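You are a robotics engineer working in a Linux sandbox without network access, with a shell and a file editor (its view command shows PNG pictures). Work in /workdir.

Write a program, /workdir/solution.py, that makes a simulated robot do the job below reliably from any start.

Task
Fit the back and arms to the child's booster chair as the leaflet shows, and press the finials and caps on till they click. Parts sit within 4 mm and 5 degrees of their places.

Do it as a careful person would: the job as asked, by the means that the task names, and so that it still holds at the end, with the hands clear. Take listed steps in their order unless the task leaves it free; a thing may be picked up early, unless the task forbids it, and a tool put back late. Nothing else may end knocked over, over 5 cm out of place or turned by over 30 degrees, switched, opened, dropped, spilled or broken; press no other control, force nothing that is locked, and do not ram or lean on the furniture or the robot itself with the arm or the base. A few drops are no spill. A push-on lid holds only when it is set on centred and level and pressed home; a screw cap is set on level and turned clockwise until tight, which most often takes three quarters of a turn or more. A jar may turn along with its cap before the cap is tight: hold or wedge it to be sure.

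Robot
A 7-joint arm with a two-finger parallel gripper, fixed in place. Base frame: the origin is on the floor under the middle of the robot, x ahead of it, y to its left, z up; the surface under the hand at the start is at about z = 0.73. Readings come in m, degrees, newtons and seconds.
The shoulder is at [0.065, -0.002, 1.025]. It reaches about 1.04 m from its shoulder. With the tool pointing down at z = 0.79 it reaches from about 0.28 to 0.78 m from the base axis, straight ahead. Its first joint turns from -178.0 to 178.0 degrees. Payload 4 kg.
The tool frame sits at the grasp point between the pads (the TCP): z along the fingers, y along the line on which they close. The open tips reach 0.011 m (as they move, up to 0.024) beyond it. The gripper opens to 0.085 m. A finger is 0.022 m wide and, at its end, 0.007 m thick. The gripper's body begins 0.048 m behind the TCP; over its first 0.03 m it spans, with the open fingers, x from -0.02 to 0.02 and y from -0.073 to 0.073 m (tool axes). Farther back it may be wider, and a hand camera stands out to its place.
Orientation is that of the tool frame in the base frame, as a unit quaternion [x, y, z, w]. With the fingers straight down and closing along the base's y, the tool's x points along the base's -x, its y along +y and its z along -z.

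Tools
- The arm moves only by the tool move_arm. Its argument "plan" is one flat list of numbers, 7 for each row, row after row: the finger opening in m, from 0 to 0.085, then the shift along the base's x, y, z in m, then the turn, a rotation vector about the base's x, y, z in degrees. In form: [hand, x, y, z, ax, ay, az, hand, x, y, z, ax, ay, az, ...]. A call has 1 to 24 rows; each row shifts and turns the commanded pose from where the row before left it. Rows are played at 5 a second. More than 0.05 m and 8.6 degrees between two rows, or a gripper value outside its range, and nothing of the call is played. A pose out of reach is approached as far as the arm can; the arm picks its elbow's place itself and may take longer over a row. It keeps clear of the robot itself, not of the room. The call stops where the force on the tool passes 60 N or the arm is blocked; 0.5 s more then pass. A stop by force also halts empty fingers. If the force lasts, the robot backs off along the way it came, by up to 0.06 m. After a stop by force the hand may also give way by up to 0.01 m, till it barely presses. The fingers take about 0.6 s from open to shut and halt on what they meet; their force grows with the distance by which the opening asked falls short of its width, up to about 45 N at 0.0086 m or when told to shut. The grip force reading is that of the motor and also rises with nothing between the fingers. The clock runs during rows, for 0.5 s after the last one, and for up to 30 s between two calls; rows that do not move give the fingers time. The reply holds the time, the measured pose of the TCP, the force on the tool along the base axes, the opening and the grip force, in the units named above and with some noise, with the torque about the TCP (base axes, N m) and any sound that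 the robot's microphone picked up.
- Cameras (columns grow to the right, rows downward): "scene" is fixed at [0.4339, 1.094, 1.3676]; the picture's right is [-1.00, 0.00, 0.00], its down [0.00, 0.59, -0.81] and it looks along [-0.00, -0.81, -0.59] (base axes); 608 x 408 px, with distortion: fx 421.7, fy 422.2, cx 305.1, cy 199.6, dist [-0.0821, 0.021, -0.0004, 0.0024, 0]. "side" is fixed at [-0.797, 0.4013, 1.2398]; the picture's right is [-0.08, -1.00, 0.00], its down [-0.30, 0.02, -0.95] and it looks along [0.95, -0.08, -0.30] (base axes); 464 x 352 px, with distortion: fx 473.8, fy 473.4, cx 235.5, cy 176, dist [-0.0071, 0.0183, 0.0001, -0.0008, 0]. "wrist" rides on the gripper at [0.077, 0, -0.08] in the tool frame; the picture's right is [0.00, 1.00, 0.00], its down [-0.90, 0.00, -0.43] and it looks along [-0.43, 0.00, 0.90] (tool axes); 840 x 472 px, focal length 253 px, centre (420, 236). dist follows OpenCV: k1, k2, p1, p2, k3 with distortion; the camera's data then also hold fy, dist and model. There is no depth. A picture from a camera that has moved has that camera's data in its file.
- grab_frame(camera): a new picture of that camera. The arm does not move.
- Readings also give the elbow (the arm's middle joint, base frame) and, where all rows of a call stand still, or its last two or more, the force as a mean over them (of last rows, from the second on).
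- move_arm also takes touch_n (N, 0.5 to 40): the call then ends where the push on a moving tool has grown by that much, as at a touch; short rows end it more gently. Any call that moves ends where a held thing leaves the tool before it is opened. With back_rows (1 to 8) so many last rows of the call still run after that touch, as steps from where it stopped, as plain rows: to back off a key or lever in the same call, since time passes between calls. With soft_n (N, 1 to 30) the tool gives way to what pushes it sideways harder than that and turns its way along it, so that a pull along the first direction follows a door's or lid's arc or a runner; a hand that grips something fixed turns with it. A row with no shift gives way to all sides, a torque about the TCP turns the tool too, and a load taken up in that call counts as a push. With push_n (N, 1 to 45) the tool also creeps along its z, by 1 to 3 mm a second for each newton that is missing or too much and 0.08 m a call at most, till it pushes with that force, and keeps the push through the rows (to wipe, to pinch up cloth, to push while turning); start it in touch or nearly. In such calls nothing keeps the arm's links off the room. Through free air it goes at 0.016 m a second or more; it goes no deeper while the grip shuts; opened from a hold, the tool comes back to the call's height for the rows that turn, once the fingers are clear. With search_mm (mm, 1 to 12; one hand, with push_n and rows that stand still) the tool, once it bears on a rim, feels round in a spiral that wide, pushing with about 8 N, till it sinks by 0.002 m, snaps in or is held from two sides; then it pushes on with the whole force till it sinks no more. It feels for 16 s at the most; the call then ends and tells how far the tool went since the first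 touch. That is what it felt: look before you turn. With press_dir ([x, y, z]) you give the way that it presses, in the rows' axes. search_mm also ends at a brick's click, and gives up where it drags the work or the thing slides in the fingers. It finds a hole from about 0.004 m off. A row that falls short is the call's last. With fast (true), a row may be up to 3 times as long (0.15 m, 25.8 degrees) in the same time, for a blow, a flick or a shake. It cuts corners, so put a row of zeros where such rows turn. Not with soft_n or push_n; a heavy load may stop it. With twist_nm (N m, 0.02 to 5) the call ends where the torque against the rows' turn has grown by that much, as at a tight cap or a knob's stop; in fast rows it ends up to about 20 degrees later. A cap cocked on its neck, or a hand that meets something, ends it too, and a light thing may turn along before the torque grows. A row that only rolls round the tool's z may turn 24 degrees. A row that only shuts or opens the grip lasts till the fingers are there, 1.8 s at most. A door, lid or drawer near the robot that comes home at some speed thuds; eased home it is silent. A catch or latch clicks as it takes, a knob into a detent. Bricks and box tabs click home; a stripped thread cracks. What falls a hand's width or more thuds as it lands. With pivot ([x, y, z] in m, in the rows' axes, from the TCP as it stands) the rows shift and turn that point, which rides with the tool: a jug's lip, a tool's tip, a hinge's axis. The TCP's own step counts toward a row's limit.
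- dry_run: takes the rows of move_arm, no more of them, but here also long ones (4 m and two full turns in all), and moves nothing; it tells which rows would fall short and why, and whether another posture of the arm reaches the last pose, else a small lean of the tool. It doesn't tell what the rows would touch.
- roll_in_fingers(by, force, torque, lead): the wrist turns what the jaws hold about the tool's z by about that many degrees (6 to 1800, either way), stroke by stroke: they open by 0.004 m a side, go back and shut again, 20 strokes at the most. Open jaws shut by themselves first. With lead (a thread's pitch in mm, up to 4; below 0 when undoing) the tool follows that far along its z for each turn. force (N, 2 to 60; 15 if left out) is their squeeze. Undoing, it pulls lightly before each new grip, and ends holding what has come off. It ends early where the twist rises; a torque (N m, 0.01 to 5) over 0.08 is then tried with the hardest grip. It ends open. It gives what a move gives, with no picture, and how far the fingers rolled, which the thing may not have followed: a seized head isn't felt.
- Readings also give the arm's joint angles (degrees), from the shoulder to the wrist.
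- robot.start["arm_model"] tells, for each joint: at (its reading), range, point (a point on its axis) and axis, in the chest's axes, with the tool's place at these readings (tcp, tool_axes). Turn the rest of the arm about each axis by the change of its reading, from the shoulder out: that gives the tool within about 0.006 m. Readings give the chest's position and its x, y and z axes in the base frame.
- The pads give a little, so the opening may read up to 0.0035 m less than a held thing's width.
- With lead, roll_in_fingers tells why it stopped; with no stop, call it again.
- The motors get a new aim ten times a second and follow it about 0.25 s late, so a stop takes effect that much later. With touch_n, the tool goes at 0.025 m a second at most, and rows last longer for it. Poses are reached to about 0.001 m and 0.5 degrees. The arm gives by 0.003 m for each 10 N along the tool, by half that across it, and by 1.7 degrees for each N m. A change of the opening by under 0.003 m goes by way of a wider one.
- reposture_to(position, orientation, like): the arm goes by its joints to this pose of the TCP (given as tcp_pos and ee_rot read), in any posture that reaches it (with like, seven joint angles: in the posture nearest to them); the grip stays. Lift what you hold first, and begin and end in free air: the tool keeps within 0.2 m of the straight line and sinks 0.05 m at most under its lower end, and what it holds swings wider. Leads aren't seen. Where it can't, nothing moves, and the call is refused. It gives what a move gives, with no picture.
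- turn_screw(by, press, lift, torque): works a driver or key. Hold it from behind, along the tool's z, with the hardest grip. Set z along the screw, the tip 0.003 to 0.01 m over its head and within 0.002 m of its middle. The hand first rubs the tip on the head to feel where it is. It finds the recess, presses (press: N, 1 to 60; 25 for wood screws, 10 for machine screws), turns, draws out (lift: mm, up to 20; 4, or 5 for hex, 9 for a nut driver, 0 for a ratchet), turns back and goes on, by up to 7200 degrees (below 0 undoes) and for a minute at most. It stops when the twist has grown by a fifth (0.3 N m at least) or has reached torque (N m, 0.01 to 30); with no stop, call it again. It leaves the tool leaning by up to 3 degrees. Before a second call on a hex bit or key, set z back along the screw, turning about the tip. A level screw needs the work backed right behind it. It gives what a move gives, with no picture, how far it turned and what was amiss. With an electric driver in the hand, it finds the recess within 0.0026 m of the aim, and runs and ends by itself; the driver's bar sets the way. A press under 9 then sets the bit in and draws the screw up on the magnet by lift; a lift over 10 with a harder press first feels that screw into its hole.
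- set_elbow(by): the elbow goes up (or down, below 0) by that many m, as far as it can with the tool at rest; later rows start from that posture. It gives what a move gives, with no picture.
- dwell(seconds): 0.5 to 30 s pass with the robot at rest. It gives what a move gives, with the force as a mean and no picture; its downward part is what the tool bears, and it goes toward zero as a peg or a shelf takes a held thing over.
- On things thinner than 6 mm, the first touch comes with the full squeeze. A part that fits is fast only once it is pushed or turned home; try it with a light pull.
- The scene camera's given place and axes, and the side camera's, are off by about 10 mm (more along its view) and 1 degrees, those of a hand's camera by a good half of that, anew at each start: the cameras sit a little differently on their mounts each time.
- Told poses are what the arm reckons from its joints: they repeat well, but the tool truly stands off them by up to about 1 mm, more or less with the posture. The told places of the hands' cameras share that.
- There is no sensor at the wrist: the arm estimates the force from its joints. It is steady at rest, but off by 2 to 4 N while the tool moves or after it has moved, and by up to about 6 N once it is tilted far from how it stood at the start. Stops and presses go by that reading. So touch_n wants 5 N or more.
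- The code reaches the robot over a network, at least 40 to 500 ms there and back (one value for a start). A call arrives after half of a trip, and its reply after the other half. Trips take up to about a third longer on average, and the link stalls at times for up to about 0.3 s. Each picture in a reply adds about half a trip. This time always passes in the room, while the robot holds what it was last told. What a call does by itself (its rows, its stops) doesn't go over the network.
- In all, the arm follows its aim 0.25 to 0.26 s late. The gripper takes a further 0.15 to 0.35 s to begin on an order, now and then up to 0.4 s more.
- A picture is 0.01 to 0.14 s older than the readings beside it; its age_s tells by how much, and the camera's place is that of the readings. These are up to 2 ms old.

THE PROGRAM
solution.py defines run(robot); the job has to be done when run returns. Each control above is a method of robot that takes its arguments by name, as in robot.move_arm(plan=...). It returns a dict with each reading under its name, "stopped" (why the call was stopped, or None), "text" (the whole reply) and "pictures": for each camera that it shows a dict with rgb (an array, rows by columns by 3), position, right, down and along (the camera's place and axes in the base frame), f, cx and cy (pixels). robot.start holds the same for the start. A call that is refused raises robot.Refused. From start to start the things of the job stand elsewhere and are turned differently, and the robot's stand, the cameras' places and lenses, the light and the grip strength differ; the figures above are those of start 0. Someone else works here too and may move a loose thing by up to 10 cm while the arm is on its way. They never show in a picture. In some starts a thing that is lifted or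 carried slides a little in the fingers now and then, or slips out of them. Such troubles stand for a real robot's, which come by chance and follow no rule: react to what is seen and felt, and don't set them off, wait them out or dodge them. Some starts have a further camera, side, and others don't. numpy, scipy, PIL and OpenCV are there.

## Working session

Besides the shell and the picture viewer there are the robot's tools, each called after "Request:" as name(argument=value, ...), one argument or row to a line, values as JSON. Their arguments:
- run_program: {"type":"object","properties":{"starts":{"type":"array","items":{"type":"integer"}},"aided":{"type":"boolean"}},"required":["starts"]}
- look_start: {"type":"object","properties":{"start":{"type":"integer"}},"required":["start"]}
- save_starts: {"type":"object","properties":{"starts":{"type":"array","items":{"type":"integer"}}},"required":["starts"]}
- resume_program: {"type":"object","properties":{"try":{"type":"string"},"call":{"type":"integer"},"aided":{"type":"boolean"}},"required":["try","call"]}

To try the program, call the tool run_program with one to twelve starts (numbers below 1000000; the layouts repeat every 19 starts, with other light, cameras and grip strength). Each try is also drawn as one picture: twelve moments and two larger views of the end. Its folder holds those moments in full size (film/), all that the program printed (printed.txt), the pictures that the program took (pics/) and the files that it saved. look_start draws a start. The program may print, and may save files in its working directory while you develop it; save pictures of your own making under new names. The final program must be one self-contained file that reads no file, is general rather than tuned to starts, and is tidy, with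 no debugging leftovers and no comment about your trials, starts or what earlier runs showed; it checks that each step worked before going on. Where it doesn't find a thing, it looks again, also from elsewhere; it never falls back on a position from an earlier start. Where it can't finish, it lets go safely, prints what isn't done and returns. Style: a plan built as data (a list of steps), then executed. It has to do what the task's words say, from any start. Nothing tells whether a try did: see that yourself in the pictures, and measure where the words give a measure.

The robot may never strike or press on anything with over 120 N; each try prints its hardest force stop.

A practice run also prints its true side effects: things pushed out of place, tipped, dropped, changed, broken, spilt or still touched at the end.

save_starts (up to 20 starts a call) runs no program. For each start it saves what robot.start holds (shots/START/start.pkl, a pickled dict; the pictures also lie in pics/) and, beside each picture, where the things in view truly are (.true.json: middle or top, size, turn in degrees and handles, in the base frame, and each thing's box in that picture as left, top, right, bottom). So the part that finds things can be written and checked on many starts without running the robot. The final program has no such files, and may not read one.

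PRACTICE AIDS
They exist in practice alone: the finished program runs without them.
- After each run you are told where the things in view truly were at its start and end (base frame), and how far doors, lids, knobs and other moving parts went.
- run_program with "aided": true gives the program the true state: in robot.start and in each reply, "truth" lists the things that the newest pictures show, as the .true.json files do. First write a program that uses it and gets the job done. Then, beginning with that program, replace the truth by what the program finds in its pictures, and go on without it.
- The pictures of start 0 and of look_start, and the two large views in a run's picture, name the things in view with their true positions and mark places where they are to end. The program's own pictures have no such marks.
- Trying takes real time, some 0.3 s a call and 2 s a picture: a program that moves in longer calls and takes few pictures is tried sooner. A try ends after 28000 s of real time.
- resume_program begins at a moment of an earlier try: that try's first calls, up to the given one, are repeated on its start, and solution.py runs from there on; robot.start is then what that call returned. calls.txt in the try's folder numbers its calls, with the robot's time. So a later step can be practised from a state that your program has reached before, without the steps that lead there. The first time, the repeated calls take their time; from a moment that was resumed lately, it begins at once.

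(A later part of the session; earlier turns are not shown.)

```bash
cd /workdir; ls; wc -l src/*.py w/*.py; cat src/a_core.py src/b_shapes.py
```

```text
pics
runs
shots
solution.py
src
start0
w
   149 src/a_core.py
   204 src/b_shapes.py
    74 src/c_parts.py
   199 src/d_view.py
   127 src/e_arm.py
   280 src/f_world.py
   211 src/g_plan.py
   365 src/h_job.py
    37 w/armbench.py
    18 w/armset.py
    47 w/ba0.py
    29 w/base0.py
    39 w/bench.py
    21 w/cam.py
     5 w/ed.py
    28 w/exp1.py
    27 w/exp2.py
    33 w/held_t.py
    17 w/held_v.py
    36 w/hm.py
    28 w/kin_t.py
    59 w/lib.py
    24 w/maps.py
    14 w/misses.py
     9 w/mkworlds.py
     9 w/mont.py
     7 w/only_survey.py
    44 w/pegbench.py
    29 w/pegset.py
    28 w/plan_t.py
    31 w/pv.py
    20 w/pv2.py
    16 w/reach.py
    29 w/shapefit.py
    22 w/survey.py
    24 w/surveys.py
    36 w/t.py
    27 w/t1.py
    15 w/t2.py
    14 w/t3.py
   117 w/tail.py
    15 w/thelp.py
    14 w/truth.py
    12 w/viasrc.py
  2589 total
from collections import namedtuple
from contextlib import contextmanager

import cv2
import numpy as np
from scipy.spatial.transform import Rotation

UP = np.array([0.0, 0.0, 1.0])
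DOWN = np.diag([1.0, -1.0, -1.0])
MM = 0.001


class Trouble(Exception):
    """A step did not work out."""


class Slipped(Trouble):
    """The part is no longer between the fingers."""


# --------------------------------------------------------------------------- geometry

def heading(degrees):
    a = np.radians(degrees)
    return np.stack([np.cos(a), np.sin(a), np.zeros_like(a)], -1)


def bearing(v):
    return np.degrees(np.arctan2(v[..., 1], v[..., 0]))


def wrap(degrees):
    return (degrees + 180.0) % 360.0 - 180.0


def norm(v):
    return np.linalg.norm(v, axis=-1)


def dot(a, b):
    return (a * b).sum(-1)


def unit(v):
    return v / np.maximum(norm(v), 1e-12)[..., None]


def apart(a, b):
    """Level distance between two places."""
    return norm(a[..., :2] - b[..., :2])


def at_height(p, z):
    return np.array([p[0], p[1], z], float)


def turn(vector):
    """Rotation matrix of a rotation vector in degrees."""
    return cv2.Rodrigues(np.radians(np.asarray(vector, float)))[0]


def turn_between(a, b):
    """Rotation vector (degrees, base axes) that takes orientation a to b."""
    return Rotation.from_matrix(b @ a.T).as_rotvec(degrees=True)


def turn_onto(a, b):
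    """The least rotation that takes direction a to direction b."""
    axis = np.cross(a, b)
    return turn(unit(axis) * np.degrees(np.arctan2(norm(axis), a @ b)))


def hand(yaw, pitch=0.0, roll=0.0):
    """Fingers down, camera toward yaw; pitch swings the tips to the camera's side, roll to tool y."""
    angles = np.stack(np.broadcast_arrays(yaw, -roll, -pitch), -1)
    return Rotation.from_euler("ZXY", angles, degrees=True).as_matrix() @ DOWN


class Pose:
    """A place with an orientation, or an array of them."""

    def __init__(self, p=(0, 0, 0), R=None):
        self.p = np.array(p, float)
        self.R = np.eye(3) if R is None else np.array(R, float)

    @classmethod
    def flat(cls, p, yaw):
        return cls(p, hand(np.asarray(yaw, float)) @ DOWN)

    @property
    def yaw(self):
        return bearing(self.R[:, 0])

    @property
    def lean(self):
        return float(np.degrees(np.arccos(np.clip(self.R[2, 2], -1, 1))))

    def __call__(self, points):
        return np.asarray(points, float) @ self.R.T + self.p

    def __mul__(self, other):
        return Pose((self.R @ other.p[..., None])[..., 0] + self.p, self.R @ other.R)

    def __getitem__(self, index):
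        return Pose(self.p[index], self.R[index])

    def inverse(self):
        return Pose(-self.R.T @ self.p, self.R.T)

    def local(self, points):
        return (np.asarray(points, float) - self.p) @ self.R

    def shifted(self, d):
        return Pose(self.p + d, self.R)

    def raised(self, dz):
        return self.shifted(np.multiply.outer(dz, UP))

    def nudged(self, d):
        """Moved by d[:3] (m) and turned by d[3:] (degrees), both in its own axes."""
        return self * Pose(d[:3], turn(d[3:6]))

    def turned(self, rotation, about):
        return Pose(about + rotation @ (self.p - about), rotation @ self.R)

    def carry(self, balls):
        """Balls (x, y, z, radius) given in this frame, in the outer one."""
        centres = balls[:, :3] @ self.R.swapaxes(-1, -2) + self.p[..., None, :]
        return np.concatenate([centres, np.broadcast_to(balls[:, 3:], centres.shape[:-1] + (1,))], -1)


def gather(poses):
    return Pose([pose.p for pose in poses], [pose.R for pose in poses])


def rod(a, b, radius):
    """A row of balls from a to b."""
    count = int(np.ceil(norm(np.subtract(a, b)) / radius)) + 1
    return np.column_stack([np.linspace(a, b, count), np.full(count, radius)])


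def behind(balls, eye, points):
    """Which of the points the balls hide from the eye."""
    to, rays = balls[:, :3] - eye, points - eye
    along = unit(rays) @ to.T
    grazing = np.sqrt(np.maximum(dot(to, to) - balls[:, 3] ** 2, 1e-9))
    return ((along > grazing) & (along < norm(rays)[..., None])).any(-1)


# --------------------------------------------------------------------------- shapes

# What sets a surface off from the table's wood, as weights of red, green and blue.
PALE, RED, LIGHT = np.array([-1.0, 0.0, 1.0]), np.array([1.0, -1.0, 0.0]), np.full(3, 0.5)
DARK, WHITE = -LIGHT, np.array([-0.8, -2.0, 2.8])


def rim_edges(points, outward, eye):
    """Normals of the planes through the eye that touch a level rim at these points."""
    normals = unit(np.cross(np.cross(UP, outward), points - eye))
    return normals * np.sign((normals * outward).sum(1, keepdims=True))


class Lathe:
    """A turned solid round z, from (height, radius) pairs in mm."""

    def __init__(self, tint, profile):
        self.tint = tint
        self.z, self.r = np.array(profile, float).T * MM
        heights = np.linspace(self.z[0] + 0.004, self.z[-1] - 0.004, int(np.ptp(self.z) / 0.006) + 1)
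        self.balls = np.array([[0, 0, z, self.radius(z + np.linspace(-3, 3, 7) * MM).max()] for z in heights])

    def radius(self, z):
        return np.interp(z, self.z, self.r)

    def distance(self, p):
        side = np.hypot(p[..., 0], p[..., 1]) - self.radius(p[..., 2])
        end = np.maximum(self.z[0] - p[..., 2], p[..., 2] - self.z[-1])
        return np.where((side > 0) & (end > 0), np.hypot(side, end), np.maximum(side, end))

    def edges(self, eye):
        """Points and normals of the outline as seen from the eye."""
        z = np.arange(self.z[0] + 0.0005, self.z[-1], 0.0025)
        r = self.radius(z)
        slope = (self.radius(z + 1e-5) - r) / 1e-5
        cosine = (r + slope * (eye[2] - z)) / max(np.hypot(eye[0], eye[1]), 1e-6)
        z, r, slope, angle = (v[abs(cosine) < 1] for v in (z, r, slope, np.degrees(np.arccos(cosine.clip(-1, 1)))))
        points, normals = [], []
        for side in (-1, 1):
            out = heading(bearing(eye) + side * angle)
            points.append(out * r[:, None] + np.outer(z, UP))
            normals.append(unit(out - np.outer(slope, UP)))
        out = heading(np.arange(0.0, 360.0, 15.0) + bearing(eye))
        for height, radius in zip(self.z, self.r):
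            points.append(out * radius + height * UP)
            normals.append(rim_edges(points[-1], out, eye))
        points, normals = np.vstack(points), np.vstack(normals)
        beside = points + 0.00025 * normals
        along = unit(beside - eye)[:, None] * (0.1 * np.linspace(-1, 1, 61) ** 3)[:, None]
        outer = self.distance(beside[:, None] + along).min(1) > 0.00015
        return points[outer], normals[outer]


class Slab:
    """A board with round corners; sizes in mm. With solid, its sides are tinted like its top."""

    def __init__(self, tint, length, width, low, high, corner, middle=(0, 0), solid=False):
        self.tint, self.solid = tint, solid
        self.half = np.array([length, width, high - low]) * MM / 2
        self.middle = np.array([*middle, (low + high) / 2]) * MM
        core, points, outward = self.half[:2] - corner * MM, [], []
        for quarter, signs in enumerate([(1, 1), (-1, 1), (-1, -1), (1, -1)]):
            a, b = np.r_[core * signs, 0], np.r_[core * (-signs[1], signs[0]), 0]
            straight = np.linspace(a, b, int(norm(a - b) / 0.004) + 2)
            points += [a] * 3 + list(straight)
            outward += list(heading(90.0 * quarter + np.r_[22, 45, 68, np.full(len(straight), 90)]))
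        self.outward = np.array(outward)
        self.rim = np.array(points) + self.outward * corner * MM + self.middle
        radius = 1.2 * self.half.min()
        counts = np.maximum(np.round(self.half / radius * 1.3), 1).astype(int)
        steps = [np.linspace(-1, 1, n) * max(h - self.half.min(), 0) if h > radius else [0.0]
                 for h, n in zip(self.half, np.maximum(counts, 2))]
        grid = np.stack(np.meshgrid(*steps), -1).reshape(-1, 3) + self.middle
        self.balls = np.column_stack([grid, np.full(len(grid), radius)])

    def distance(self, p):
        out = abs(p - self.middle) - self.half
        return np.linalg.norm(np.maximum(out, 0), axis=-1) + np.minimum(out.max(-1), 0)

    def edges(self, eye):
        facing = ((eye - self.rim) * self.outward).sum(1) > 0
        above = np.sign(eye[2] - self.middle[2])
        points = self.rim + np.outer(np.where(facing & self.solid, -above, above), UP) * self.half[2]
        return points, rim_edges(points, self.outward, eye)


class Ring:
    """A level edge on an upper face, such as a hole's mouth, within span degrees of the eye's side; sizes in mm."""

    def __init__(self, x, y, z, diameter, tint=DARK, span=180):
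        self.middle, self.radius, self.tint, self.span = np.array([x, y, z]) * MM, diameter * MM / 2, tint, span

    def edges(self, eye):
        angles = np.linspace(-self.span, self.span, 24, endpoint=False)[:24 * int(eye[2] > self.middle[2])]
        out = heading(angles + self.span / 24 + bearing(eye - self.middle))
        points = self.middle + self.radius * out
        return points, rim_edges(points, out, eye)


class Foot:
    """The near side of a peg's lower end, which stands out against a dark hole."""
    tint = LIGHT

    def __init__(self, shape):
        self.shape = shape

    def edges(self, eye):
        points, normals = self.shape.edges(eye)
        keep = (points[:, 2] < 0.035) & (normals @ heading(bearing(eye)) > 0.55)
        return points[keep], normals[keep]


class Outline:
    """The edges of some shapes together, each point with its tint."""

    def __init__(self, *pieces):
        self.pieces = [piece for piece in pieces if piece.tint is not None]

    def edges(self, eye):
        found = [(*piece.edges(eye), piece.tint) for piece in self.pieces]
        return (np.vstack([f[0] for f in found]), np.vstack([f[1] for f in found]),
                np.vstack([np.tile(f[2], (len(f[0]), 1)) for f in found]))


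def sign(tint, length, width, z, inset, outset, middle=(0, 0), count=32):
    """What to search for: (inner point, outer point, tint) round an outline; sizes in mm."""
    slab = Slab(tint, length, width, z, z + 1, min(length, width) / 2 if length == width else 2, middle)
    way = np.r_[0, np.cumsum(np.linalg.norm(np.diff(slab.rim, axis=0), axis=1))]
    return [(slab.rim[i] - inset * MM * slab.outward[i], slab.rim[i] + outset * MM * slab.outward[i], tint)
            for i in np.searchsorted(way, (np.arange(count) + 0.5) / count * way[-1])]


# A way to lie on a level surface, and the signs by which it is found; they repeat after a turn by period.
Rest = namedtuple("Rest", "signs period pose", defaults=[Pose()])


class Kind(Outline):
    """A part in its own axes: its shape, how it may lie and how it is handled.

    marks show on it where it lies and rims in the hand; spins leave it alike; stages are the heights
    over its place (mm) at which it is lined up on its way down."""

    def __init__(self, name, solids, marks=(), rims=(), rests=(), grips=(), hooks=(), spins=range(0, 360, 15), stages=()):
        super().__init__(*solids, *marks)
        self.name, self.solids, self.rests, self.grips, self.hooks = name, solids, rests, grips, hooks
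        self.balls, self.round, self.in_hand = solids[0].balls, isinstance(solids[0], Lathe), Outline(*solids, *rims)
        self.spins, self.stages = Pose.flat(np.zeros((len(spins), 3)), spins), np.array(stages) * MM

    def distance(self, points):
        return np.min([solid.distance(points) for solid in self.solids], axis=0)


CAMERA = np.array([0.077, 0.0, -0.08])


def fingertip(gap):
    """How far the fingertips stand beyond the TCP at this opening."""
    return float(np.interp(gap, [0.0, 0.02, 0.04, 0.06, 0.085], [0.0243, 0.0238, 0.022, 0.0185, 0.011]))


class Grip:
    """Ways to take a part where it is this wide, as the tool in the part's axes; sizes in mm.

    The pads meet it at this height and at one of the places along it, bite short of the fingertips.
    After a rolled grasp it turns flat to the pads, which gives the hold. A rough grip only serves to move it elsewhere on the table."""

    def __init__(self, width, height, bite, pitches, places=(0,), yaws=(0,), rolls=(0,), rough=False):
        self.width, self.opening, self.rough = width * MM, (width + 15) * MM, rough
        x, yaw, pitch, roll = (v.ravel() for v in np.meshgrid(places, yaws, pitches, rolls))
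        self.depth, points = fingertip(self.width) - bite * MM, np.column_stack([x, 0 * x, 0 * x + height]) * MM
        self.grasps, self.holds = (Pose(points - self.depth * R[..., 2], R) for R in (hand(yaw, pitch, roll), hand(yaw, pitch)))
        self.costs = (x / 50) ** 2 + rough


HOOK_OPENING = 0.07


def hooks(slab, depth, yaws):
    """Tool poses with both fingertips behind a side of the slab, depth (mm) below its top."""
    poses = []
    for yaw in yaws:
        for pitch in range(0, 45, 4):
            out = abs(heading(yaw)) @ slab.half + 0.008 + depth * MM * np.tan(np.radians(pitch))
            corner, R = slab.middle + out * heading(yaw) + (slab.half[2] - depth * MM) * UP, hand(yaw, pitch)
            poses.append(Pose(corner - R @ [-0.011, 0, fingertip(HOOK_OPENING)], R))
    return poses


def hand_balls(gap):
    """The gripper, its camera and the wrist as balls in the tool's axes."""
    tip, inner, shut = fingertip(gap), gap / 2, 1 - gap / 0.085
    balls = [rod((0, -0.016, -0.07), (0, 0.016, -0.07), 0.022), rod((0, 0, -0.108), (0, 0, -0.14), 0.041),
             rod((0, 0, -0.17), (0, 0, -0.31), 0.047), rod((0.056, -0.032, -0.15), (0.056, 0.032, -0.15), 0.02),
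             [[-0.04, 0, -0.097, 0.027], [0.055, 0, -0.112, 0.012], [0.083, 0, -0.092, 0.023]]]
    for side in (-1, 1):
        knuckle = (0, side * (0.06 - 0.007 * shut), -0.088 + 0.024 * shut)
        balls += [rod((0, side * (inner + 0.021), tip - 0.049), knuckle, 0.012), rod(knuckle, (0, side * 0.03, -0.085), 0.012)]
        for x in (-1, 1):
            balls += [rod((x * 0.007, side * (inner + 0.004), tip - 0.004), (x * 0.007, side * (inner + 0.004), tip - 0.02), 0.0042),
                      rod((x * 0.005, side * (inner + 0.008), tip - 0.026), (x * 0.005, side * (inner + 0.008), tip - 0.034), 0.008),
                      rod((x * 0.01, side * (inner + 0.011), tip - 0.043), (x * 0.01, side * 0.013, -0.075), 0.0095)]
    return np.vstack(balls)
```

```bash
cd /workdir; cat src/c_parts.py src/d_view.py
```

```text
# --------------------------------------------------------------------------- the kit

TABLE, RACK_TOP, SEAT_TOP = 0.73, 0.755, 0.776
POST_FOOT = [(-20, 4.5), (-18, 6), (0, 6), (0.01, 9.6), (4, 10.4), (9, 10.9), (14, 8.2), (22, 10.8), (31, 11.4),
             (38, 11.3), (52, 9.7), (63, 8.3), (68, 10.5), (74.99, 11.9)]
LEANS, ACROSS = (0, 10, -10, 20, -20, 30), (90, -90, 70, -70)


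def lying(height, tilt=0.0):
    """A turned part on its side, its lower end toward x; height (mm) is that of its origin."""
    return Pose([0, 0, height * MM], turn([0, -90 - tilt, 0]))


def peg(name, profile, grip, waist, pose, rims=()):
    shape = Lathe(WHITE, profile)
    signs = [(pose([0, 0, z]), pose([0, side * (shape.radius(z) + 0.009), z]), 3 * PALE)
             for z in np.linspace(0, shape.z[-1] - 0.008, 12) for side in (-1, 1)]
    return Kind(name, [shape], rims=rims, rests=[Rest(signs, 360, pose)], stages=(42, 29),
                grips=[Grip(*grip, LEANS + (-30, -45, -60)), Grip(*waist, ACROSS, rough=True)])


def knob(name, shape, grip, tint):
    signs = sign(tint, grip[0], grip[0], grip[1], 7, 10, count=8)
    return Kind(name, [shape], rests=[Rest(signs, 0)], stages=(28, 16),
                grips=[Grip(*grip, LEANS), Grip(*grip, LEANS[:3], (-7, 7), rough=True)])


BACK_POST = peg("back post", POST_FOOT + [(75, 7.6), (151, 7.6), (151.01, 5), (192.5, 5), (197, 2.6)],
                (15, 145, 10), (15, 95, 8), lying(11.1, -0.6), [Ring(0, 0, 75, 23.8, DARK, 75), Ring(0, 0, 75, 15.2, LIGHT, 75)])
ARM_POST = peg("arm post", POST_FOOT + [(75, 5), (95.6, 5), (99.6, 2.7)], (10, 87, 8), (22.6, 35, 8), lying(11.1, -0.6))
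SPINDLE = peg("spindle", [(-20, 3), (-18, 4), (0, 4.1), (18, 5.9), (30, 6.8), (55, 7.1), (70, 6.8), (110, 5.3), (145, 4.1),
                          (152, 4), (162.7, 1.8)], (9.2, 136, 10), (14, 58, 8), lying(8, 1))
FINIAL = knob("finial", Lathe(RED, [(0, 7.6), (2, 9.6), (5, 10.6), (10, 11.1), (14, 10.7), (17, 9.6), (19.5, 7.3), (21, 3.5)]),
              (22, 10, 7), 2.5 * RED)
CAP = knob("cap", Lathe(DARK, [(0, 10.4), (12, 10.5), (15, 9), (16.5, 4)]), (21, 9, 6), 1.8 * DARK)
BOARD = Slab(LIGHT, 195, 29.3, 0, 11.7, 9.4)
ARMREST = Kind("armrest", [BOARD], [Ring(81.7, 0, 12, 15.2), Ring(-68.1, 0, 12, 10.2)],
               rests=[Rest(sign(3 * LIGHT, 195, 29, 12, 6, 6, count=40), 180)],
               grips=[Grip(30, 6, 4, LEANS, (5, 20, -12, -30, -50), (0, 180)),
                      Grip(30, 6, 4, LEANS + (40,), (50, 75, -75), (0, 180), rough=True)],
               hooks=hooks(BOARD, 10, (90, 270)), spins=(0,), stages=(138, 126, 85, 68, 48, 29, 16))
RAIL = Kind("crest rail", [Slab(RED, 248.5, 19, 1.2, 33.5, 5.7, solid=True)], [Ring(x, 0, 34, 9.7) for x in (-108, 108)],
            rests=[Rest(sign(2.5 * RED, 249, 19, 24, 8, 16, count=40), 180)],
            grips=[Grip(20, 22, 10, LEANS, (0, 25, -25, -50), rolls=(0, 14, -14)), Grip(20, 22, 10, LEANS, (-70, -100), rough=True)],
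            spins=(0, 180), stages=(62, 50, 34, 16))
PLANK, CUSHION = Slab(LIGHT, 258.4, 228.3, -46, -1, 16), Slab(PALE, 174.3, 168.3, 0, 10, 5, (0, -18.1), solid=True)
SEAT = Kind("seat", [PLANK, CUSHION],
            [Ring(36 * i, 92, 0, 15 if abs(i) == 3 else 12) for i in range(-3, 4)] + [Ring(x, -58, 0, 15) for x in (-108, 108)],
            rests=[Rest(sign(2.5 * PALE, 172, 171, 8, 12, 12), 90)],
            hooks=hooks(CUSHION, 8.5, range(0, 360, 90)) + hooks(PLANK, 32, range(0, 360, 90)))
RACK = Kind("rack", [Slab(None, 237, 84, -25, 0, 2)])

# The parts in the leaflet's order, each with its place in the seat's axes.
CHAIR = [(kind, Pose.flat(np.array([x, y, z]) * MM, yaw)) for kind, row, y, z, yaw in [
    (BACK_POST, (-108, 108), 92, 0, 0), (ARM_POST, (-108, 108), -58, 0, 0), (ARMREST, (-108, 108), 9.5, 75, 90),
    (SPINDLE, (0, -36, 36, -72, 72), 92, 0, 0), (RAIL, (0,), 92, 151, 0),
    (FINIAL, (-108, 108), 92, 185, 0), (CAP, (-108, 108), -58, 87, 0)] for x in row]
PEGS, KNOBS = (BACK_POST, ARM_POST, SPINDLE), (FINIAL, CAP)
RACK_HOLES = [(kind, Pose([x * MM, y * MM, 0])) for kind, x, y in [
    (BACK_POST, 100, 24), (BACK_POST, 100, -24), (ARM_POST, -100, 24), (ARM_POST, -100, -24),
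    (SPINDLE, 50, 24), (SPINDLE, 0, 24), (SPINDLE, -50, -24), (SPINDLE, 0, -24), (SPINDLE, 50, -24)]]


def rack_signs(filled):
    """Pale pegs at the holes that are filled, dark mouths at the others, on a greenish board."""
    signs = sign(-8 * RED, 237, 84, 0, 8, 12, count=12)
    for (_, place), full in zip(RACK_HOLES, filled):
        if full:
            signs += [s for z in (24, 56) for s in sign(3 * PALE, 10, 10, z, 5, 17, place.p[:2] / MM, 3)]
        else:
            signs += sign(2 * DARK, 10, 10, 0, 5, 9, place.p[:2] / MM, 4)
    return signs


# --------------------------------------------------------------------------- pictures

class View:
    """A picture with its colours relative to the table's wood, and the camera that took it."""

    def __init__(self, picture, mount=np.zeros(6), tool=None, gap=0.0):
        axes = np.column_stack([picture["right"], picture["down"], picture["along"]])
        self.told = Pose(picture["position"], Rotation.from_matrix(axes).as_matrix())
        self.pose = self.told.nudged(mount)
        self.focal = np.array([picture["f"], picture.get("fy", picture["f"])], float)
        self.middle = np.array([picture["cx"], picture["cy"]], float) - 0.5
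        self.dist = np.array(picture["dist"], float) if "dist" in picture else None
        self.tool = tool
        rgb = cv2.GaussianBlur(np.asarray(picture["rgb"], np.float32), (0, 0), 0.8)
        self.colour = rgb / self.wood(rgb[::4, ::4].reshape(-1, 3))
        self.slopes = [cv2.Sobel(np.log(self.colour + 0.15), cv2.CV_32F, *d, ksize=1) / 2 for d in ((1, 0), (0, 1))]
        self.free = np.ones(rgb.shape[:2], np.float32)
        if tool is not None:
            balls = tool.carry(hand_balls(gap)) + [0, 0, 0, 0.001 if mount.any() else 0.005]
            balls = balls[np.linalg.norm(balls[:, :3] - self.pose.p, axis=1) > balls[:, 3] + 0.02]
            grid = np.stack(np.meshgrid(*[np.arange(1.5, n, 4) for n in rgb.shape[1::-1]]), -1)
            covered = behind(balls, self.pose.p, self.pose.p + self.rays(grid))
            self.free = cv2.resize(1 - covered.astype(np.float32), rgb.shape[1::-1])

    @staticmethod
    def wood(colours):
        r, g, b = (colours + 4).T
        orange = (r > 50) & (r > 1.4 * b) & (r > 1.1 * g) & (r < 1.8 * g) & (g > 1.1 * b)
        return np.median(colours[orange] if orange.sum() > 50 else colours, axis=0).astype(np.float32) + 1

    def pixels(self, points):
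        c = self.pose.local(points)
        xy = c[..., :2] / np.maximum(c[..., 2:], 1e-3)
        if self.dist is not None:
            k1, k2, p1, p2, k3 = self.dist
            x, y = xy[..., 0], xy[..., 1]
            r2 = np.minimum(x * x + y * y, 1.5)
            xy = xy * (1 + r2 * (k1 + r2 * (k2 + r2 * k3)))[..., None] + np.stack(
                [2 * p1 * x * y + p2 * (r2 + 2 * x * x), p1 * (r2 + 2 * y * y) + 2 * p2 * x * y], -1)
        return xy * self.focal + self.middle

    def rays(self, pixels):
        xy = (np.asarray(pixels, float) - self.middle) / self.focal
        return np.concatenate([xy, np.ones(xy.shape[:-1] + (1,))], -1) @ self.pose.R.T

    @staticmethod
    def sample(image, pixels, outside=cv2.BORDER_CONSTANT):
        flat = np.clip(pixels, -1e4, 1e4).reshape(-1, 2).astype(np.float32)
        grid = np.concatenate([flat, np.zeros((512 - len(flat) % 512, 2), np.float32)]).reshape(-1, 512, 2)
        values = cv2.remap(image, grid, None, cv2.INTER_LINEAR, borderMode=outside)
        return values.reshape((-1,) + image.shape[2:])[:len(flat)].reshape(pixels.shape[:-1] + image.shape[2:])

    def shows(self, pixels):
        return self.sample(self.free, pixels) > 0.99

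    def colours(self, points):
        """The colours at these places, and whether each is in sight."""
        pixels = self.pixels(points)
        return self.sample(self.colour, pixels), self.shows(pixels)

    def outline(self, kind, pose, hidden, floor):
        """The points of a part's outline that are in sight, with their normals, tints and pixels."""
        points, normals, tints = kind.edges(pose.local(self.pose.p))
        points, normals = pose(points), normals @ pose.R.T
        pixels = self.pixels(points)
        keep = np.zeros(len(points), bool)
        keep[np.unique(np.round(pixels / 2), axis=0, return_index=True)[1]] = True
        keep &= self.shows(pixels) & (points[:, 2] > floor)
        if hidden is not None and len(hidden):
            keep &= ~behind(hidden, self.pose.p, points)
        return points[keep], normals[keep], tints[keep], pixels[keep]

    def fall(self, places, normals, tints, shade):
        """How fast the tint falls off outward at places beside each outline point; by shade, any edge counts too."""
        (right, down), (x, y) = (self.sample(slope, places) for slope in self.slopes), unit((normals @ self.pose.R)[:, :2]).T[..., None, None]
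        over, along = right * x + down * y, right * y - down * x
        fall = np.maximum(-dot(over, tints[:, None]), 0) + shade * np.maximum(abs(over @ LIGHT) - abs(along @ LIGHT), 0)
        return fall * self.shows(places)

    def rate(self, kind, pose, others, hidden, shade):
        """For other poses close to this one, how clear an edge lies under each outline point (0 to 1)."""
        points, normals, tints, _ = self.outline(kind, pose, hidden, 0.0)
        moved = np.einsum("oij,pj->poi", others.R, pose.local(points)) + others.p
        return np.clip(self.fall(self.pixels(moved), normals, tints, shade) / 0.07, 0, 1)

    def match(self, kind, pose, reach, hidden, floor, shade):
        """Looks across the outline of a part for its edges.

        Gives for each outline point in sight its place, the pixels that it moves for a step along each
        base axis, the pixels to the edge found, how clear that edge is (0 to 1) and the pixels searched."""
        points, normals, tints, pixels = self.outline(kind, pose, hidden, floor)
        across = (normals @ self.pose.R)[:, :2]
        scale = self.focal[0] / self.pose.local(points)[:, 2] / np.maximum(norm(across), 0.2)
        span, steps = np.clip(reach * scale, 2.0, 20.0), np.linspace(-1, 1, 33)
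        fall = self.fall(pixels[:, None] + unit(across)[:, None] * np.outer(span, steps)[..., None], normals, tints, shade)
        peak = (fall[:, 1:-1] >= fall[:, :-2]) & (fall[:, 1:-1] > fall[:, 2:])
        best = (np.minimum(fall[:, 1:-1], 0.25) * peak * (1 - 0.6 * steps[1:-1] ** 2)).argmax(1)
        a, b, c = (fall[np.arange(len(fall)), best + i] for i in range(3))
        offset = (steps[best + 1] + np.clip((c - a) / np.maximum(4 * b - 2 * a - 2 * c, 1e-6), -0.5, 0.5) / 16) * span
        clear = np.clip((b - 0.02) / 0.05, 0, 1) * peak[np.arange(len(fall)), best]
        return points, normals * scale[:, None], offset, clear, span


class Fit:
    """The pose at which a part's outline lies on the edges in some views.

    doubt is how far the guess may be off along and about the axes of frame (m, degrees), by default
    the part's own; with mount, the camera's place on the hand is put right as well."""

    def __init__(self, kind, guess, views, doubt, reach=0.006, hidden=None, floor=0.0, mount=None, frame=None, shade=0.0):
        self.pose, self.frame, self.mount = guess, frame or guess, mount
        place = self.frame.inverse() * guess
        doubt = np.r_[doubt, np.zeros(6) if mount is None else [0.006] * 3 + [0.7] * 3]
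        moved = np.r_[np.zeros(6), np.zeros(6) if mount is None else mount]
        for reach in (*np.geomspace(reach, 0.0012, 5), 0.0012):
            found = [self.rows(kind, view, reach, hidden, floor, shade) for view in views]
            rows, offset, clear, span = (np.concatenate(column) for column in zip(*found))
            upright = np.minimum(abs(rows[:, :3] @ self.frame.R[2]) * MM, 1.0) ** 2
            rows, prior = rows * doubt, moved / np.where(doubt > 0, doubt, 1)
            step, left = np.zeros(12), offset
            for width in (1.0, 0.5, 0.3, 0.25):
                weight = clear / (1 + (left / (width * span)) ** 2) ** 2
                info = rows.T @ (rows * weight[:, None]) + np.eye(12)
                step = np.linalg.solve(info, rows.T @ (weight * offset) - prior)
                left = offset - rows @ step
            moved = moved + step * doubt
            self.frame = self.frame.nudged(step[:6] * doubt[:6])
            self.pose = self.frame * place
            if mount is not None:
                self.mount = moved[6:]
                for view in views:
                    view.pose = view.told.nudged(self.mount)
        self.count, found = len(left), clear * (abs(left) < np.maximum(0.5 * span, 1.0))
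        self.support = found.sum() / max(self.count, 20)
        self.ends = found @ upright / (upright.sum() + 2)
        self.spread = np.sqrt(np.diag(np.linalg.inv(info)))[:6] * doubt[:6]

    def rows(self, kind, view, *how):
        points, push, *rest = view.match(kind, self.pose, *how)
        rows = [np.hstack([push @ frame.R, np.radians(np.cross(points - frame.p, push)) @ frame.R]) * sign
                for frame, sign in ((self.frame, 1), (view.pose, -1))]
        return np.hstack(rows), *rest


class Chart:
    """What some views show on level planes, on a square grid."""

    def __init__(self, views, middle, half, cell):
        self.views, self.cell, self.corner, self.layers = views, cell, np.asarray(middle[:2], float) - half, {}
        steps = np.arange(int(2 * half / cell) + 1) * cell
        self.xy = np.stack(np.meshgrid(steps, steps), -1) + self.corner

    def points(self, z):
        return np.dstack([self.xy, np.full(self.xy.shape[:2], z)])

    def read(self, grid, points):
        return View.sample(grid, (points[..., :2] - self.corner) / self.cell, cv2.BORDER_REPLICATE)

    def stack(self, z):
        """The log colours in each view, NaN where it shows nothing."""
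        seen = [view.colours(self.points(z)) for view in self.views]
        return np.array([np.where(shown[..., None], np.log((c + 0.15) / 1.15), np.nan) for c, shown in seen], np.float32)

    def layer(self, z):
        """The median over the views; the table's colour where none shows anything."""
        key = round(z / 0.004)
        if key not in self.layers:
            stack = np.sort(self.stack(z), axis=0)
            count = np.isfinite(stack).sum(0, keepdims=True)
            middle = sum(np.take_along_axis(stack, np.maximum(i, 0), 0)[0] for i in ((count - 1) // 2, count // 2)) / 2
            self.layers[key] = np.nan_to_num(middle)
        return self.layers[key]

    def search(self, signs, period, z, allowed=True, most=4):
        """The level poses at height z where the signs show best, as (score up to 1, pose)."""
        pad = int(max(norm(outer[:2]) for _, outer, _ in signs) / self.cell) + 2
        size, planes = len(self.xy), {}

        def shifted(point, tint, R):
            key = (round(point[2] / 0.004), *tint)
            if key not in planes:
                planes[key] = np.pad(self.layer(z + point[2]) @ tint.astype(np.float32), pad, "edge")
            x, y = pad + np.round((R @ point)[:2] / self.cell).astype(int)
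            return planes[key][y:y + size, x:x + size]

        best, yaws = np.zeros((size, size), np.float32), np.zeros((size, size))
        for yaw in np.arange(0, max(period, 1), 4.0):
            R = turn([0, 0, yaw])
            score = sum(np.clip(shifted(a, tint, R) - shifted(b, tint, R), -0.5, 1) for a, b, tint in signs) / len(signs)
            yaws[score > best] = yaw
            best = np.maximum(best, score)
        best, found = best * allowed, []
        while len(found) < most and best.max() > 0.3:
            at = np.unravel_index(cv2.GaussianBlur(best, (3, 3), 0).argmax(), best.shape)
            found.append((float(best[at]), Pose.flat(at_height(self.xy[at], z), yaws[at])))
            best[np.linalg.norm(self.xy - self.xy[at], axis=-1) < 0.02] = 0
        return found
```

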